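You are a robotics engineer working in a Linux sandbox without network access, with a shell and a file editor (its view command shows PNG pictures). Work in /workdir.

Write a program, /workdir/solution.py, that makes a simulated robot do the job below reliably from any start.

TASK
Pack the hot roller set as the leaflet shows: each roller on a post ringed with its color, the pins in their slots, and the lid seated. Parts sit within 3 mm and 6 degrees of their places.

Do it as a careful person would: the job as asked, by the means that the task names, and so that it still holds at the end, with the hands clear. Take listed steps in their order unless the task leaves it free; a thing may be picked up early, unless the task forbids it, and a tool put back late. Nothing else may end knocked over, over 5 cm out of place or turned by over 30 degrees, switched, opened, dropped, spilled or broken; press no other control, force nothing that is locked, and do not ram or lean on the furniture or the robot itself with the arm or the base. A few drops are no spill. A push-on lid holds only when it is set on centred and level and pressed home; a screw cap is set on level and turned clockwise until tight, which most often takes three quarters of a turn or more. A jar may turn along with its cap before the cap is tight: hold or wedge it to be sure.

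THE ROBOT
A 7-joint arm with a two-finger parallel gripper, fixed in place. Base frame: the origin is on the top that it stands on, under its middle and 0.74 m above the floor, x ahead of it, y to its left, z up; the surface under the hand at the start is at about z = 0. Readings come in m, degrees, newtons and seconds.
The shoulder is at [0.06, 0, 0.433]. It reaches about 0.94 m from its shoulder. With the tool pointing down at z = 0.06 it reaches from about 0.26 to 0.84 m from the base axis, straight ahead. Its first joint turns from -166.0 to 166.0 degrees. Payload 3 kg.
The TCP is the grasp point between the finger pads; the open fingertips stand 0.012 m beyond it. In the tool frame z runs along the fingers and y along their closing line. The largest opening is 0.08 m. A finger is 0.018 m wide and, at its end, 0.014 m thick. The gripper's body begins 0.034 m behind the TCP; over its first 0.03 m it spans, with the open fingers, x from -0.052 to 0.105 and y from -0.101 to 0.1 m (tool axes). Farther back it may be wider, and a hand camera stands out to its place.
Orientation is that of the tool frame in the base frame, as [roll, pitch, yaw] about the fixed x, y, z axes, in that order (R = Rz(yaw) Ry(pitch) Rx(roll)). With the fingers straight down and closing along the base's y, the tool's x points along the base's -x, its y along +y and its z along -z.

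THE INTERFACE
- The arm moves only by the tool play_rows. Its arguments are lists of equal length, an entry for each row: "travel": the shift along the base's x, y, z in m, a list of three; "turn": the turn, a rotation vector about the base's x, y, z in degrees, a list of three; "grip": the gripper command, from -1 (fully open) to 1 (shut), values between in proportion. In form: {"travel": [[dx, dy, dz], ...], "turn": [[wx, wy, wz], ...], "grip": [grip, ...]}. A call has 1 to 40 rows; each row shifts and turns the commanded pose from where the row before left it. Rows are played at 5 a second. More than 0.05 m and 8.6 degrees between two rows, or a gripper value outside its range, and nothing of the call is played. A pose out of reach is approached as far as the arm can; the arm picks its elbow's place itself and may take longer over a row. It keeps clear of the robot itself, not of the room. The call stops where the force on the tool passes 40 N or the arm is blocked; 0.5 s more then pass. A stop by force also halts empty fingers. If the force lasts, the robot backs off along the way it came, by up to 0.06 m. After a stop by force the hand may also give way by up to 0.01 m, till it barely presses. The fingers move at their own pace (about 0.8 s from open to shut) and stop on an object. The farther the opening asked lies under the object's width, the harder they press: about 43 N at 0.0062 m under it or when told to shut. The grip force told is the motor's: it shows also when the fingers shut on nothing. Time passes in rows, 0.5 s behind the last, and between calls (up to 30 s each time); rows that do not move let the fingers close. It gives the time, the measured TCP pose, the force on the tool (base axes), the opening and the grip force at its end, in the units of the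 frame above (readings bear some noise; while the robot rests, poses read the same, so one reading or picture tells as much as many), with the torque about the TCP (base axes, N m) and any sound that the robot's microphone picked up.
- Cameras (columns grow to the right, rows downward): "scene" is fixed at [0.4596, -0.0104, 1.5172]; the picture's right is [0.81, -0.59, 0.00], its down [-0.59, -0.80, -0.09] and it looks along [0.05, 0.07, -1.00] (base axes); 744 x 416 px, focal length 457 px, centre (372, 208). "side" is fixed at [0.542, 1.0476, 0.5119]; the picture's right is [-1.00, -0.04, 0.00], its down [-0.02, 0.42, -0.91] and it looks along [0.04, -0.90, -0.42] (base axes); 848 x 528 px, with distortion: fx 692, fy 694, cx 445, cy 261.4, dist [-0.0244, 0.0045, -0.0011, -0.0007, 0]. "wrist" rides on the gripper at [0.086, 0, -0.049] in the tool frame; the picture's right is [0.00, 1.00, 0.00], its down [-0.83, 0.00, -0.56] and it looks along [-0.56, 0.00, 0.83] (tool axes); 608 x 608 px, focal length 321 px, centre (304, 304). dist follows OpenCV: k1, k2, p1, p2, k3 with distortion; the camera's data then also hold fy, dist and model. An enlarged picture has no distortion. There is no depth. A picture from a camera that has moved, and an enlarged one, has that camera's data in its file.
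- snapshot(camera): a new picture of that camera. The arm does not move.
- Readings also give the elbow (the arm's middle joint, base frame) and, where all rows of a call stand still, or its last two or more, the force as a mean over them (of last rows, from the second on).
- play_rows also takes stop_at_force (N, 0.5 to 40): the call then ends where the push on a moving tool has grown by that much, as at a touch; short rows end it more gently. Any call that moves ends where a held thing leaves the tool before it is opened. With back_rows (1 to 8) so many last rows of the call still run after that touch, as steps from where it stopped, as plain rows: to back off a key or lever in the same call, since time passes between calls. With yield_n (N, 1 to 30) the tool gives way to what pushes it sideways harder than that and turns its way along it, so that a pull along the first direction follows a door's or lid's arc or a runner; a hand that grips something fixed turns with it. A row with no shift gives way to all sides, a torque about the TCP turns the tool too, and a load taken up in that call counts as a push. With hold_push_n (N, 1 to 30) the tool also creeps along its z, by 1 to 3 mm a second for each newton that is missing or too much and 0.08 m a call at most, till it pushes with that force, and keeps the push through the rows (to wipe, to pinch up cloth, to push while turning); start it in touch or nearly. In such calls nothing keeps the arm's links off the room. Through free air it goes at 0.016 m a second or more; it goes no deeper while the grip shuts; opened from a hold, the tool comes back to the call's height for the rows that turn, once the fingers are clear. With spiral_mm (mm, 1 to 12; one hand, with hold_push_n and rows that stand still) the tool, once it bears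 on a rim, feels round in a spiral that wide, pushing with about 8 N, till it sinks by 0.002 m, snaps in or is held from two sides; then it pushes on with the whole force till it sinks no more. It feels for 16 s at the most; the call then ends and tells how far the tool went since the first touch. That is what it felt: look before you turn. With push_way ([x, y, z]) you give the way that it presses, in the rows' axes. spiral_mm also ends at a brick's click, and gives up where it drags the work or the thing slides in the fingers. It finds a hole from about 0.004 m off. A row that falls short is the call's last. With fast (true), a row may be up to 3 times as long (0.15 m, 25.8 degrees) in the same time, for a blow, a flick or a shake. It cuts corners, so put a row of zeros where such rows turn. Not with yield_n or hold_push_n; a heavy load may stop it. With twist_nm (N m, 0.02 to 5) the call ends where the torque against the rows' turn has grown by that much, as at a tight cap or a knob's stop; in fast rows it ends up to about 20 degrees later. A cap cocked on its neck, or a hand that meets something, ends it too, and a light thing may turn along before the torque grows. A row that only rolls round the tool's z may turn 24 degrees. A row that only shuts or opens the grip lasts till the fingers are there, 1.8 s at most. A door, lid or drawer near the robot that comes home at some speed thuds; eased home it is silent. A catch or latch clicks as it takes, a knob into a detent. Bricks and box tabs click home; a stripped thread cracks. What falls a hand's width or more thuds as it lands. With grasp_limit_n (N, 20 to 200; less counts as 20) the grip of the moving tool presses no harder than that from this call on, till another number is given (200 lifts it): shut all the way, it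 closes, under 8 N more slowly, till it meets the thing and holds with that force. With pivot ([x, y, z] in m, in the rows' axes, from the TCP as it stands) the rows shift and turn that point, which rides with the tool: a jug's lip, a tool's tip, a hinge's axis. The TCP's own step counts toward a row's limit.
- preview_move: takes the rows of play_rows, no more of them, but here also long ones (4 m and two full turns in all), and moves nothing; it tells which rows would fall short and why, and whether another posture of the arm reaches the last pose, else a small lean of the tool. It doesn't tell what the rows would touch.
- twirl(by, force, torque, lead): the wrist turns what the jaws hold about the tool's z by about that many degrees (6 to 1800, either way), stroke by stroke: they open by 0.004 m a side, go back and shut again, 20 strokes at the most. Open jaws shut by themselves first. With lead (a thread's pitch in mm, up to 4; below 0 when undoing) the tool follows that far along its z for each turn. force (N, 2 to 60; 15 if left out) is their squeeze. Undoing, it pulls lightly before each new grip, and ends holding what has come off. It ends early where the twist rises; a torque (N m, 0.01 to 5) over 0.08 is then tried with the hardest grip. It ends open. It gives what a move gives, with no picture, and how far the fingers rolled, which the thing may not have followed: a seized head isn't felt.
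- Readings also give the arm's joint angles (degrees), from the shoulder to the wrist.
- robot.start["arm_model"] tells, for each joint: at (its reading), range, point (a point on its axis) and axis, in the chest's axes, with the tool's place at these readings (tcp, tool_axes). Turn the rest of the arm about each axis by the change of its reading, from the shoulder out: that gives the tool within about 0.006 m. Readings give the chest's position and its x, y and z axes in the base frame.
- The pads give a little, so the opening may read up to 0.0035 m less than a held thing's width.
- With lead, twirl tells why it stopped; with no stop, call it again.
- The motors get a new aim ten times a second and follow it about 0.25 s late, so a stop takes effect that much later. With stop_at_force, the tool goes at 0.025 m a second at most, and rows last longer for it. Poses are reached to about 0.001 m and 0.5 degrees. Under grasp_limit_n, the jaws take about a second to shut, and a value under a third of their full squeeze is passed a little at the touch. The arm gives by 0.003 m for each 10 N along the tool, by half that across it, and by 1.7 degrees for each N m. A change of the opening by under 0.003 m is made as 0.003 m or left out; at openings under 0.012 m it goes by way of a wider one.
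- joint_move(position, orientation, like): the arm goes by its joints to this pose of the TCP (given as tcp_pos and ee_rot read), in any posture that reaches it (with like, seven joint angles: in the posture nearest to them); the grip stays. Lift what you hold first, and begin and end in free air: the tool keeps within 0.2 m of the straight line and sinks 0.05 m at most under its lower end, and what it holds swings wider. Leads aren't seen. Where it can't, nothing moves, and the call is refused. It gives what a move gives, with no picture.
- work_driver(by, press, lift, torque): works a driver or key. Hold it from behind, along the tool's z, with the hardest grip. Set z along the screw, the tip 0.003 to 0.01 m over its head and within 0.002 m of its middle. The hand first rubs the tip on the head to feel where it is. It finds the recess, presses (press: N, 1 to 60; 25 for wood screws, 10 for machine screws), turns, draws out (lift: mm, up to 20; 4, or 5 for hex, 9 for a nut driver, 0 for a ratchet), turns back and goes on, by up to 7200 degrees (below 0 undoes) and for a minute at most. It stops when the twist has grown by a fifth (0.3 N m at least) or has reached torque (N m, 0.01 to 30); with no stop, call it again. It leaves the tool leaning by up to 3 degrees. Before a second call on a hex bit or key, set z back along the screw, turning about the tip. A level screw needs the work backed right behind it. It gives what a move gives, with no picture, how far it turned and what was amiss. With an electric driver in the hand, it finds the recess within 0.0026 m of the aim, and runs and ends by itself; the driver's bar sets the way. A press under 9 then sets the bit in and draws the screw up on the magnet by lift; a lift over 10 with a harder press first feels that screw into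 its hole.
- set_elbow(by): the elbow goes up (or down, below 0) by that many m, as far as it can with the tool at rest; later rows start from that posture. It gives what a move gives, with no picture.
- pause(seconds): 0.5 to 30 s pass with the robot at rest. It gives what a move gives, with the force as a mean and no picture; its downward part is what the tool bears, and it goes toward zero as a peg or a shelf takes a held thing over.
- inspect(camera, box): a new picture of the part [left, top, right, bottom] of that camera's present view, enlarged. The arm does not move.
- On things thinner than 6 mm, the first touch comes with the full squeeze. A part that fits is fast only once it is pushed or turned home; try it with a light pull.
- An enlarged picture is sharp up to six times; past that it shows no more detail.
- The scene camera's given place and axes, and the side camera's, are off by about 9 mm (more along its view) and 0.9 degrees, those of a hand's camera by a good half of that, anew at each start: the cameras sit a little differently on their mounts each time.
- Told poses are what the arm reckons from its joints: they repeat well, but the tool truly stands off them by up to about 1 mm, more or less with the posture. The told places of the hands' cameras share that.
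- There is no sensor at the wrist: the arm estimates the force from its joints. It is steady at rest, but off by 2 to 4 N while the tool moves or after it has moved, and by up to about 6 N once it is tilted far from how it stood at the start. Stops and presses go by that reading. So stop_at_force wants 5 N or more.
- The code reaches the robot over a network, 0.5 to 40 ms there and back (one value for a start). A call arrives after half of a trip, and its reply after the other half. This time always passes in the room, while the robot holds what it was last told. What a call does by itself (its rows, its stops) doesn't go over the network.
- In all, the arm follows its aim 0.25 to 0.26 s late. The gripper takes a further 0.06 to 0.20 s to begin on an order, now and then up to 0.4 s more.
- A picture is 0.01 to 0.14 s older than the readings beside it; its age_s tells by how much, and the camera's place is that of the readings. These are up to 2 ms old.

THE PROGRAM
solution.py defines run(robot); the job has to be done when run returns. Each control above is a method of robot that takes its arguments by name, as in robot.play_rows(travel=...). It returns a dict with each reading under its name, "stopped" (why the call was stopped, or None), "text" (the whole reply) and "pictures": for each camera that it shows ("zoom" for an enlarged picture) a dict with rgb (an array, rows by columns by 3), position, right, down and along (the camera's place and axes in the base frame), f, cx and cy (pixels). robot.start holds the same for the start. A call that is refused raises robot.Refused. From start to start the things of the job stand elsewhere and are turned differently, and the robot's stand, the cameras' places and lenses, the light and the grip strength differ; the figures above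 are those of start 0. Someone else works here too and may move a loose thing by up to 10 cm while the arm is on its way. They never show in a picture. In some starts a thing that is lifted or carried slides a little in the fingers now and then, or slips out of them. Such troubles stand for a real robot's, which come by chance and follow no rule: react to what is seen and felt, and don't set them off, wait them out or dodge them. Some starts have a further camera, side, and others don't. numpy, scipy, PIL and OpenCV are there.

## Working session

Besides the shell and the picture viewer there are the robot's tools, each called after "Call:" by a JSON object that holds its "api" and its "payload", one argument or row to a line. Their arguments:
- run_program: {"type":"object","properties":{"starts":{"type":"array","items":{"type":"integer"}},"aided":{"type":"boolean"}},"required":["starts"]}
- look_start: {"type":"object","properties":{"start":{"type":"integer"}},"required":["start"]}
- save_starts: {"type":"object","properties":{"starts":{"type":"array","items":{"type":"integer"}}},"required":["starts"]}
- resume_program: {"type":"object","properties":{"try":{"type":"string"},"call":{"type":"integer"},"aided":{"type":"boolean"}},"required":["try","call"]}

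Start 0 reads:
time_s: 0.0
tcp_pos: [0.533, 0.0702, 0.3551]
ee_rot: [180.0, 0.0, 180.0]
wrist_force: [0.0, 0.0, 0.0]
torque: [0.0, 0.0, 0.0]
finger_gap: 0.08
grip_force: 0.1
joint angles: [4.1, -6.1, 4.3, 137.8, 0.6, 48.3, 8.0]
elbow: [0.108, 0.0099, 0.756]
chest position: [-0.0001, 0.0001, 0.4329]
chest axes: [[1.0, -0.0002, 0.0], [0.0002, 1.0, 0.0], [0.0, 0.0, 1.0]]
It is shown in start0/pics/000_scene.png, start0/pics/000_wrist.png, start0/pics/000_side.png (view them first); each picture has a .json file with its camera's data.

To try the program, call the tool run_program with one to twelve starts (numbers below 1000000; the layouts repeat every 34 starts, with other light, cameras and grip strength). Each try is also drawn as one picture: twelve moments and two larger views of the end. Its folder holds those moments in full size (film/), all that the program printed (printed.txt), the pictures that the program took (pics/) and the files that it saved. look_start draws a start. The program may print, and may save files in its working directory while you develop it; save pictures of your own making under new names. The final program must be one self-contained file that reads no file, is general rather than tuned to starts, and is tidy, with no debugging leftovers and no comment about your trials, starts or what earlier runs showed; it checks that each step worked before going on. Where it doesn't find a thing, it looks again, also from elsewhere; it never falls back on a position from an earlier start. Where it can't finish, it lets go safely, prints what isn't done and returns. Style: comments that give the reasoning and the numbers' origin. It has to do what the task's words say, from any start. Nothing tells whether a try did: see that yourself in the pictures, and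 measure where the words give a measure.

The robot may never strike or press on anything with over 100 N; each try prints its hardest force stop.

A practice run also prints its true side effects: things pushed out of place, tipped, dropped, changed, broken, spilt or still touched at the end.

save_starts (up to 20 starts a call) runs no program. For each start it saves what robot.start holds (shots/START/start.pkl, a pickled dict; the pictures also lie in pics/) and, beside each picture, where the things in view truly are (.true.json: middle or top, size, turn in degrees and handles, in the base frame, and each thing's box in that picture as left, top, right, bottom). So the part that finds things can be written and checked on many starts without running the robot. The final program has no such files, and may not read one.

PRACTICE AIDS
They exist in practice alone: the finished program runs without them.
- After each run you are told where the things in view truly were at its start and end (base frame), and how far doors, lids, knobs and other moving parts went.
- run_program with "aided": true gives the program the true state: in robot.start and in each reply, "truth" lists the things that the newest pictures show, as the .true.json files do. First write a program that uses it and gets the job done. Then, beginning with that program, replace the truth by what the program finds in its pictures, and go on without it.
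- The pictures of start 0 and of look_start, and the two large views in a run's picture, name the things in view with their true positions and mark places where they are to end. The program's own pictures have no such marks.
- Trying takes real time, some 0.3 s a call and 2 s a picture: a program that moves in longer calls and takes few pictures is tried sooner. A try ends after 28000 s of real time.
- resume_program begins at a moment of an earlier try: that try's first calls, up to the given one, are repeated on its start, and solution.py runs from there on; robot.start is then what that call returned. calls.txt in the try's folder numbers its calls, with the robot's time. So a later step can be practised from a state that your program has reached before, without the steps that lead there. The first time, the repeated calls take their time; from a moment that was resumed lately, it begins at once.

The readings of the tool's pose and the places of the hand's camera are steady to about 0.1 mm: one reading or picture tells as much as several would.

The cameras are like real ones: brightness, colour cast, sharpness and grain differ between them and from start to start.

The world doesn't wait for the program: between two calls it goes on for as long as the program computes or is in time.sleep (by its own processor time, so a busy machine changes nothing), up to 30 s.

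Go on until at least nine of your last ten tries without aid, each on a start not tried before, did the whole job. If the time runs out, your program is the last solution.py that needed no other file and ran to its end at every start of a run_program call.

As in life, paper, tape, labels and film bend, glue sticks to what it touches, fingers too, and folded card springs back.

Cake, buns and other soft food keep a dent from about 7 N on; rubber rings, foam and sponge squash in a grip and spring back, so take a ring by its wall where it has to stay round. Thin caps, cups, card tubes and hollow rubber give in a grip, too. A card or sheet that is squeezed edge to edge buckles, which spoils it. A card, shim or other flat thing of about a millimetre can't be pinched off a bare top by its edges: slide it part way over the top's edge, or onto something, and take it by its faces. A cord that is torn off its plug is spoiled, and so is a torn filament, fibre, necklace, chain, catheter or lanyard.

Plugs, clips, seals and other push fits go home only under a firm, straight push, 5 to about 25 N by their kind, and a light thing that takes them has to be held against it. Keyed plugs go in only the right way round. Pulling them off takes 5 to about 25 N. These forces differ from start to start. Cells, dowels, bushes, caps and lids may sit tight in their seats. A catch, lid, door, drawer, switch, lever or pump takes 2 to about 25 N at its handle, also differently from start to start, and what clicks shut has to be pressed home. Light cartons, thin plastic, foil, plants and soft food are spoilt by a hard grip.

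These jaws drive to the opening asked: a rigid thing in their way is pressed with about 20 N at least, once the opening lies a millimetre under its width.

```bash
cd /workdir; ls -laR . | head -50; cat start0/pics/*.json; nproc; free -g
```

```text
.:
total 16
drwxr-xr-x  4 agent agent 4096 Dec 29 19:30 .
drwxr-xr-x 22 root  root  4096 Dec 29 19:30 ..
drwxr-xr-x  2 agent agent 4096 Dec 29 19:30 pics
drwxr-xr-x  3 agent agent 4096 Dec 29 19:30 start0

./pics:
total 8
drwxr-xr-x 2 agent agent 4096 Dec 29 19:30 .
drwxr-xr-x 4 agent agent 4096 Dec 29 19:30 ..

./start0:
total 12
drwxr-xr-x 3 agent agent 4096 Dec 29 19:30 .
drwxr-xr-x 4 agent agent 4096 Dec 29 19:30 ..
drwxr-xr-x 2 agent agent 4096 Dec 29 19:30 pics

./start0/pics:
total 1600
drwxr-xr-x 2 agent agent   4096 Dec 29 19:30 .
drwxr-xr-x 3 agent agent   4096 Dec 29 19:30 ..
-rw-r--r-- 1 agent agent    198 Jan  1  1970 000_scene.json
-rw-r--r-- 1 agent agent 385821 Jan  1  1970 000_scene.png
-rw-r--r-- 1 agent agent    276 Jan  1  1970 000_side.json
-rw-r--r-- 1 agent agent 664579 Jan  1  1970 000_side.png
-rw-r--r-- 1 agent agent    195 Jan  1  1970 000_wrist.json
-rw-r--r-- 1 agent agent 560097 Jan  1  1970 000_wrist.png
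{"position": [0.4596, -0.0104, 1.5172], "right": [0.8055, -0.5925, 0.0], "down": [-0.5903, -0.8025, -0.087], "along": [0.0516, 0.0701, -0.9962], "f": 457.2, "cx": 372.0, "cy": 208.0, "age_s": 0.102}{"position": [0.542, 1.0476, 0.5119], "right": [-0.999, -0.045, 0.0], "down": [-0.0191, 0.4234, -0.9058], "along": [0.0407, -0.9048, -0.4238], "f": 692.0, "cx": 445.0, "cy": 261.4, "fy": 694.0, "dist": [-0.0244, 0.0045, -0.0011, -0.0007, 0], "model": "radial", "age_s": 0.122}{"position": [0.4464, 0.0701, 0.4043], "right": [-0.0007, 1.0, 0.0004], "down": [0.8273, 0.0004, 0.5618], "along": [0.5618, 0.0007, -0.8273], "f": 321.3, "cx": 304.0, "cy": 304.0, "age_s": 0.102}2
               total        used        free      shared  buff/cache   available
Mem:               3           0           3           0           0           3
Swap:              0           0           0
```

View /workdir/start0/pics/000_scene.png

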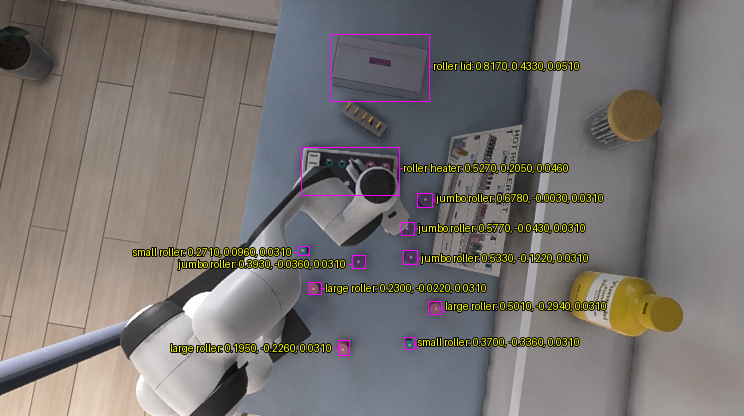

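View /workdir/start0/pics/000_wrist.png

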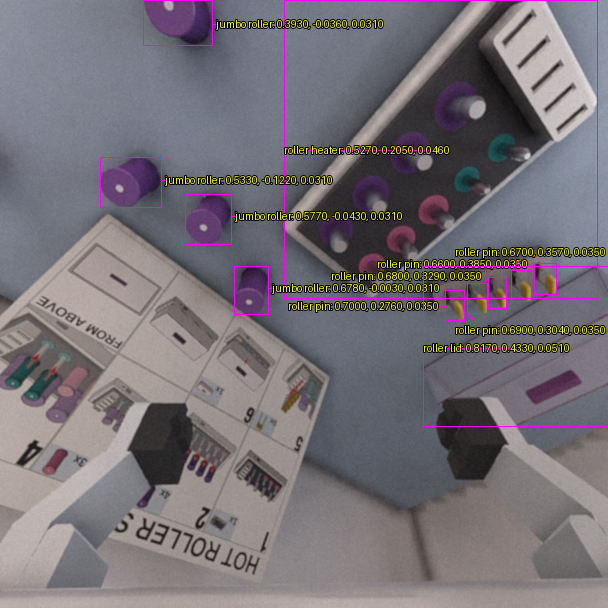

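View /workdir/start0/pics/000_side.png

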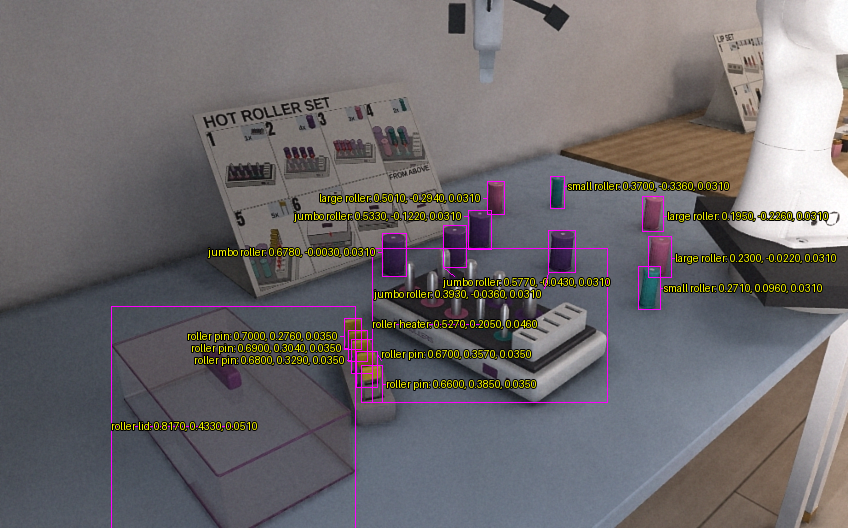

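Call:
{"api": "save_starts", "payload": {
  "starts": [0,1,2,3,4,5,6,7,8,9,10,11,12,13,14,15,16,17,18,19]
}}

```text
shots/0: start.pkl, pics/000_scene.true.json, pics/000_wrist.true.json, pics/000_side.true.json
shots/1: start.pkl, pics/000_scene.true.json, pics/000_wrist.true.json, pics/000_side.true.json
shots/2: start.pkl, pics/000_scene.true.json, pics/000_wrist.true.json, pics/000_side.true.json
shots/3: start.pkl, pics/000_scene.true.json, pics/000_wrist.true.json, pics/000_side.true.json
shots/4: start.pkl, pics/000_scene.true.json, pics/000_wrist.true.json, pics/000_side.true.json
shots/5: start.pkl, pics/000_scene.true.json, pics/000_wrist.true.json, pics/000_side.true.json
shots/6: start.pkl, pics/000_scene.true.json, pics/000_wrist.true.json, pics/000_side.true.json
shots/7: start.pkl, pics/000_scene.true.json, pics/000_wrist.true.json, pics/000_side.true.json
shots/8: start.pkl, pics/000_scene.true.json, pics/000_wrist.true.json, pics/000_side.true.json
shots/9: start.pkl, pics/000_scene.true.json, pics/000_wrist.true.json, pics/000_side.true.json
shots/10: start.pkl, pics/000_scene.true.json, pics/000_wrist.true.json, pics/000_side.true.json
shots/11: start.pkl, pics/000_scene.true.json, pics/000_wrist.true.json, pics/000_side.true.json
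shots/12: start.pkl, pics/000_scene.true.json, pics/000_wrist.true.json, pics/000_side.true.json
shots/13: start.pkl, pics/000_scene.true.json, pics/000_wrist.true.json, pics/000_side.true.json
shots/14: start.pkl, pics/000_scene.true.json, pics/000_wrist.true.json, pics/000_side.true.json
shots/15: start.pkl, pics/000_scene.true.json, pics/000_wrist.true.json, pics/000_side.true.json
shots/16: start.pkl, pics/000_scene.true.json, pics/000_wrist.true.json, pics/000_side.true.json
shots/17: start.pkl, pics/000_scene.true.json, pics/000_wrist.true.json, pics/000_side.true.json
shots/18: start.pkl, pics/000_scene.true.json, pics/000_wrist.true.json, pics/000_side.true.json
shots/19: start.pkl, pics/000_scene.true.json, pics/000_wrist.true.json, pics/000_side.true.json
```

```bash
cd /workdir; ls shots/0 shots/0/pics; cat shots/0/pics/000_scene.true.json; echo; cat shots/0/pics/000_side.true.json; echo; python3 -c "
import pickle
d=pickle.load(open('shots/0/start.pkl','rb'))
for k,v in d.items():
    if k!='pictures': print(k,':',v)
for k,v in d['pictures'].items(): print(k,{a:(b if a!='rgb' else b.shape) for a,b in v.items()})
"; python3 -c "import cv2,scipy,numpy,sys;print(cv2.__version__,scipy.__version__,numpy.__version__,sys.version)"; pip list 2>/dev/null
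```

```text
shots/0:
pics
start.pkl

shots/0/pics:
000_scene.json
000_scene.png
000_scene.true.json
000_side.json
000_side.png
000_side.true.json
000_wrist.json
000_wrist.png
000_wrist.true.json
{"time_s": 0.0, "things": [{"name": "roller heater", "centre": [0.527, 0.205, 0.046], "size": [0.31, 0.16, 0.092], "yaw": 138.0, "tilt": 0, "foot_top_z": [0.0, 0.092], "box": [301, 147, 399, 195]}, {"name": "jumbo roller", "centre": [0.533, -0.122, 0.031], "size": [0.04, 0.04, 0.062], "yaw": -173.0, "tilt": 0, "foot_top_z": [0.0, 0.062], "box": [403, 250, 417, 264]}, {"name": "jumbo roller", "centre": [0.678, -0.003, 0.031], "size": [0.04, 0.04, 0.062], "yaw": 80.0, "tilt": 0, "foot_top_z": [0.0, 0.062], "box": [417, 193, 432, 207]}, {"name": "jumbo roller", "centre": [0.577, -0.043, 0.031], "size": [0.04, 0.04, 0.062], "yaw": -25.0, "tilt": 0, "foot_top_z": [0.0, 0.062], "box": [401, 222, 414, 235]}, {"name": "jumbo roller", "centre": [0.393, -0.036, 0.031], "size": [0.04, 0.04, 0.062], "yaw": -174.0, "tilt": 0, "foot_top_z": [0.0, 0.062], "box": [352, 255, 365, 268]}, {"name": "large roller", "centre": [0.501, -0.294, 0.031], "size": [0.033, 0.033, 0.062], "yaw": -152.0, "tilt": 0, "foot_top_z": [0.0, 0.062], "box": [428, 301, 441, 314]}, {"name": "large roller", "centre": [0.195, -0.226, 0.031], "size": [0.033, 0.033, 0.062], "yaw": 10.0, "tilt": 0, "foot_top_z": [0.0, 0.062], "box": [338, 340, 349, 355]}, {"name": "large roller", "centre": [0.23, -0.022, 0.031], "size": [0.033, 0.033, 0.062], "yaw": -23.0, "tilt": 0, "foot_top_z": [0.0, 0.062], "box": [308, 282, 321, 294]}, {"name": "small roller", "centre": [0.271, 0.096, 0.031], "size": [0.026, 0.026, 0.062], "yaw": 64.0, "tilt": 0, "foot_top_z": [0.0, 0.062], "box": [298, 246, 309, 255]}, {"name": "small roller", "centre":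 [0.37, -0.336, 0.031], "size": [0.026, 0.026, 0.062], "yaw": 129.0, "tilt": 0, "foot_top_z": [0.0, 0.062], "box": [404, 337, 414, 349]}, {"name": "roller pin", "centre": [0.66, 0.385, 0.035], "size": [0.023, 0.006, 0.062], "yaw": -160.0, "tilt": 3, "foot_top_z": [0.004, 0.066]}, {"name": "roller pin", "centre": [0.67, 0.357, 0.035], "size": [0.023, 0.006, 0.062], "yaw": -160.0, "tilt": 3, "foot_top_z": [0.004, 0.066]}, {"name": "roller pin", "centre": [0.68, 0.329, 0.035], "size": [0.023, 0.006, 0.062], "yaw": -160.0, "tilt": 3, "foot_top_z": [0.004, 0.066]}, {"name": "roller pin", "centre": [0.69, 0.304, 0.035], "size": [0.023, 0.006, 0.062], "yaw": -160.0, "tilt": 3, "foot_top_z": [0.004, 0.066]}, {"name": "roller pin", "centre": [0.7, 0.276, 0.035], "size": [0.023, 0.006, 0.062], "yaw": -160.0, "tilt": 3, "foot_top_z": [0.004, 0.066]}, {"name": "roller lid", "centre": [0.817, 0.433, 0.051], "size": [0.29, 0.144, 0.101], "yaw": 134.0, "tilt": 0, "foot_top_z": [0.0, 0.101], "box": [331, 34, 429, 101]}]}
{"time_s": 0.0, "things": [{"name": "roller heater", "centre": [0.527, 0.205, 0.046], "size": [0.31, 0.16, 0.092], "yaw": 138.0, "tilt": 0, "foot_top_z": [0.0, 0.092], "box": [372, 248, 607, 402]}, {"name": "jumbo roller", "centre": [0.533, -0.122, 0.031], "size": [0.04, 0.04, 0.062], "yaw": -173.0, "tilt": 0, "foot_top_z": [0.0, 0.062], "box": [468, 210, 491, 249]}, {"name": "jumbo roller", "centre": [0.678, -0.003, 0.031], "size": [0.04, 0.04, 0.062], "yaw": 80.0, "tilt": 0, "foot_top_z": [0.0, 0.062], "box": [382, 233, 406, 276]}, {"name": "jumbo roller", "centre": [0.577, -0.043, 0.031], "size": [0.04, 0.04, 0.062], "yaw": -25.0, "tilt": 0, "foot_top_z": [0.0, 0.062], "box": [443, 225, 466, 267]}, {"name": "jumbo roller", "centre": [0.393, -0.036, 0.031], "size": [0.04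, 0.04, 0.062], "yaw": -174.0, "tilt": 0, "foot_top_z": [0.0, 0.062], "box": [548, 230, 575, 272]}, {"name": "large roller", "centre": [0.501, -0.294, 0.031], "size": [0.033, 0.033, 0.062], "yaw": -152.0, "tilt": 0, "foot_top_z": [0.0, 0.062], "box": [487, 181, 504, 214]}, {"name": "large roller", "centre": [0.195, -0.226, 0.031], "size": [0.033, 0.033, 0.062], "yaw": 10.0, "tilt": 0, "foot_top_z": [0.0, 0.062], "box": [642, 196, 663, 231]}, {"name": "large roller", "centre": [0.23, -0.022, 0.031], "size": [0.033, 0.033, 0.062], "yaw": -23.0, "tilt": 0, "foot_top_z": [0.0, 0.062], "box": [648, 236, 671, 277]}, {"name": "small roller", "centre": [0.271, 0.096, 0.031], "size": [0.026, 0.026, 0.062], "yaw": 64.0, "tilt": 0, "foot_top_z": [0.0, 0.062], "box": [638, 266, 660, 309]}, {"name": "small roller", "centre": [0.37, -0.336, 0.031], "size": [0.026, 0.026, 0.062], "yaw": 129.0, "tilt": 0, "foot_top_z": [0.0, 0.062], "box": [550, 176, 564, 208]}, {"name": "roller pin", "centre": [0.66, 0.385, 0.035], "size": [0.023, 0.006, 0.062], "yaw": -160.0, "tilt": 3, "foot_top_z": [0.004, 0.066], "box": [361, 365, 382, 402]}, {"name": "roller pin", "centre": [0.67, 0.357, 0.035], "size": [0.023, 0.006, 0.062], "yaw": -160.0, "tilt": 3, "foot_top_z": [0.004, 0.066], "box": [356, 351, 377, 387]}, {"name": "roller pin", "centre": [0.68, 0.329, 0.035], "size": [0.023, 0.006, 0.062], "yaw": -160.0, "tilt": 3, "foot_top_z": [0.004, 0.066], "box": [351, 339, 372, 373]}, {"name": "roller pin", "centre": [0.69, 0.304, 0.035], "size": [0.023, 0.006, 0.062], "yaw": -160.0, "tilt": 3, "foot_top_z": [0.004, 0.066], "box": [348, 330, 367, 361]}, {"name": "roller pin", "centre": [0.7, 0.276, 0.035], "size": [0.023, 0.006, 0.062], "yaw": -160.0, "tilt": 3, "foot_top_z": [0.004, 0.066], "box": [344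, 318, 361, 349]}, {"name": "roller lid", "centre": [0.817, 0.433, 0.051], "size": [0.29, 0.144, 0.101], "yaw": 134.0, "tilt": 0, "foot_top_z": [0.0, 0.101], "box": [111, 306, 355, 541]}]}
stopped : None
text : time_s: 0.0
tcp_pos: [0.533, 0.0702, 0.3551]
ee_rot: [180.0, 0.0, 180.0]
wrist_force: [0.0, 0.0, 0.0]
torque: [0.0, 0.0, 0.0]
finger_gap: 0.08
grip_force: 0.1
joint angles: [4.1, -6.1, 4.3, 137.8, 0.6, 48.3, 8.0]
elbow: [0.108, 0.0099, 0.756]
chest position: [-0.0001, 0.0001, 0.4329]
chest axes: [[1.0, -0.0002, 0.0], [0.0002, 1.0, 0.0], [0.0, 0.0, 1.0]]
time_s : 0.0
tcp_pos : [0.533, 0.0702, 0.3551]
ee_rot : [180.0, 0.0, 180.0]
wrist_force : [0.0, 0.0, 0.0]
torque : [0.0, 0.0, 0.0]
finger_gap : 0.08
grip_force : 0.1
joint angles : [4.1, -6.1, 4.3, 137.8, 0.6, 48.3, 8.0]
elbow : [0.108, 0.0099, 0.756]
chest position : [-0.0001, 0.0001, 0.4329]
chest axes : [[1.0, -0.0002, 0.0], [0.0002, 1.0, 0.0], [0.0, 0.0, 1.0]]
arm_model : {'at': [4.11, -6.1, 4.32, 137.79, 0.61, 48.26, 8.01], 'range': [[-164.0, 164.0], [-99.0, 99.0], [-164.0, 164.0], [6.0, 174.0], [-164.0, 164.0], [-33.0, 179.0], [-209.0, 119.0]], 'point': [[0.06, 0.0, 0.0], [0.06, 0.0, 0.0], [0.0265, -0.0024, 0.3142], [0.1076, 0.0097, 0.323], [0.4458, 0.058, 0.1291], [0.4458, 0.058, 0.1291], [0.533, 0.0703, 0.0222]], 'axis': [[0.0, 0.0, 1.0], [-0.0717, 0.9974, 0.0], [-0.106, -0.0076, 0.9943], [-0.1462, 0.9892, -0.008], [0.7394, 0.1039, -0.6652], [-0.1392, 0.9903, -0.0001], [0.0007, 0.0, -1.0]], 'slides': [False, False, False, False, False, False, False], 'tcp': [0.5331, 0.0703, -0.0778], 'tool_axes': [[-1.0, 0.0002, -0.0007], [0.0002, 1.0, 0.0], [0.0007, 0.0, -1.0]]}
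scene {'position': array([ 0.4596, -0.0104,  1.5172]), 'right': array([ 0.8055, -0.5925,  0.    ]), 'down': array([-0.5903, -0.8025, -0.087 ]), 'along': array([ 0.0516,  0.0701, -0.9962]), 'f': 457.2, 'cx': 372.0, 'cy': 208.0, 'age_s': 0.102, 'rgb': (416, 744, 3)}
wrist {'position': array([0.4464, 0.0701, 0.4043]), 'right': array([-7.e-04,  1.e+00,  4.e-04]), 'down': array([8.273e-01, 4.000e-04, 5.618e-01]), 'along': array([ 5.618e-01,  7.000e-04, -8.273e-01]), 'f': 321.3, 'cx': 304.0, 'cy': 304.0, 'age_s': 0.102, 'rgb': (608, 608, 3)}
side {'position': array([0.542 , 1.0476, 0.5119]), 'right': array([-0.999, -0.045,  0.   ]), 'down': array([-0.0191,  0.4234, -0.9058]), 'along': array([ 0.0407, -0.9048, -0.4238]), 'f': 692.0, 'cx': 445.0, 'cy': 261.4, 'fy': 694.0, 'dist': array([-0.0244,  0.0045, -0.0011, -0.0007,  0.    ]), 'model': 'radial', 'age_s': 0.122, 'rgb': (528, 848, 3)}
4.12.0 1.16.1 2.3.5 3.13.15 (main, Aug  5 2026, 12:25:43) [GCC 15.3.0]
```

Call:
{"api": "save_starts", "payload": {
  "starts": [20,21,22,23,24,25,26,27,28,29,30,31,32,33]
}}

```text
shots/20: start.pkl, pics/000_scene.true.json, pics/000_wrist.true.json, pics/000_side.true.json
shots/21: start.pkl, pics/000_scene.true.json, pics/000_wrist.true.json, pics/000_side.true.json
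shots/22: start.pkl, pics/000_scene.true.json, pics/000_wrist.true.json, pics/000_side.true.json
shots/23: start.pkl, pics/000_scene.true.json, pics/000_wrist.true.json, pics/000_side.true.json
shots/24: start.pkl, pics/000_scene.true.json, pics/000_wrist.true.json, pics/000_side.true.json
shots/25: start.pkl, pics/000_scene.true.json, pics/000_wrist.true.json, pics/000_side.true.json
shots/26: start.pkl, pics/000_scene.true.json, pics/000_wrist.true.json, pics/000_side.true.json
shots/27: start.pkl, pics/000_scene.true.json, pics/000_wrist.true.json, pics/000_side.true.json
shots/28: start.pkl, pics/000_scene.true.json, pics/000_wrist.true.json, pics/000_side.true.json
shots/29: start.pkl, pics/000_scene.true.json, pics/000_wrist.true.json, pics/000_side.true.json
shots/30: start.pkl, pics/000_scene.true.json, pics/000_wrist.true.json, pics/000_side.true.json
shots/31: start.pkl, pics/000_scene.true.json, pics/000_wrist.true.json, pics/000_side.true.json
shots/32: start.pkl, pics/000_scene.true.json, pics/000_wrist.true.json, pics/000_side.true.json
shots/33: start.pkl, pics/000_scene.true.json, pics/000_wrist.true.json, pics/000_side.true.json
```

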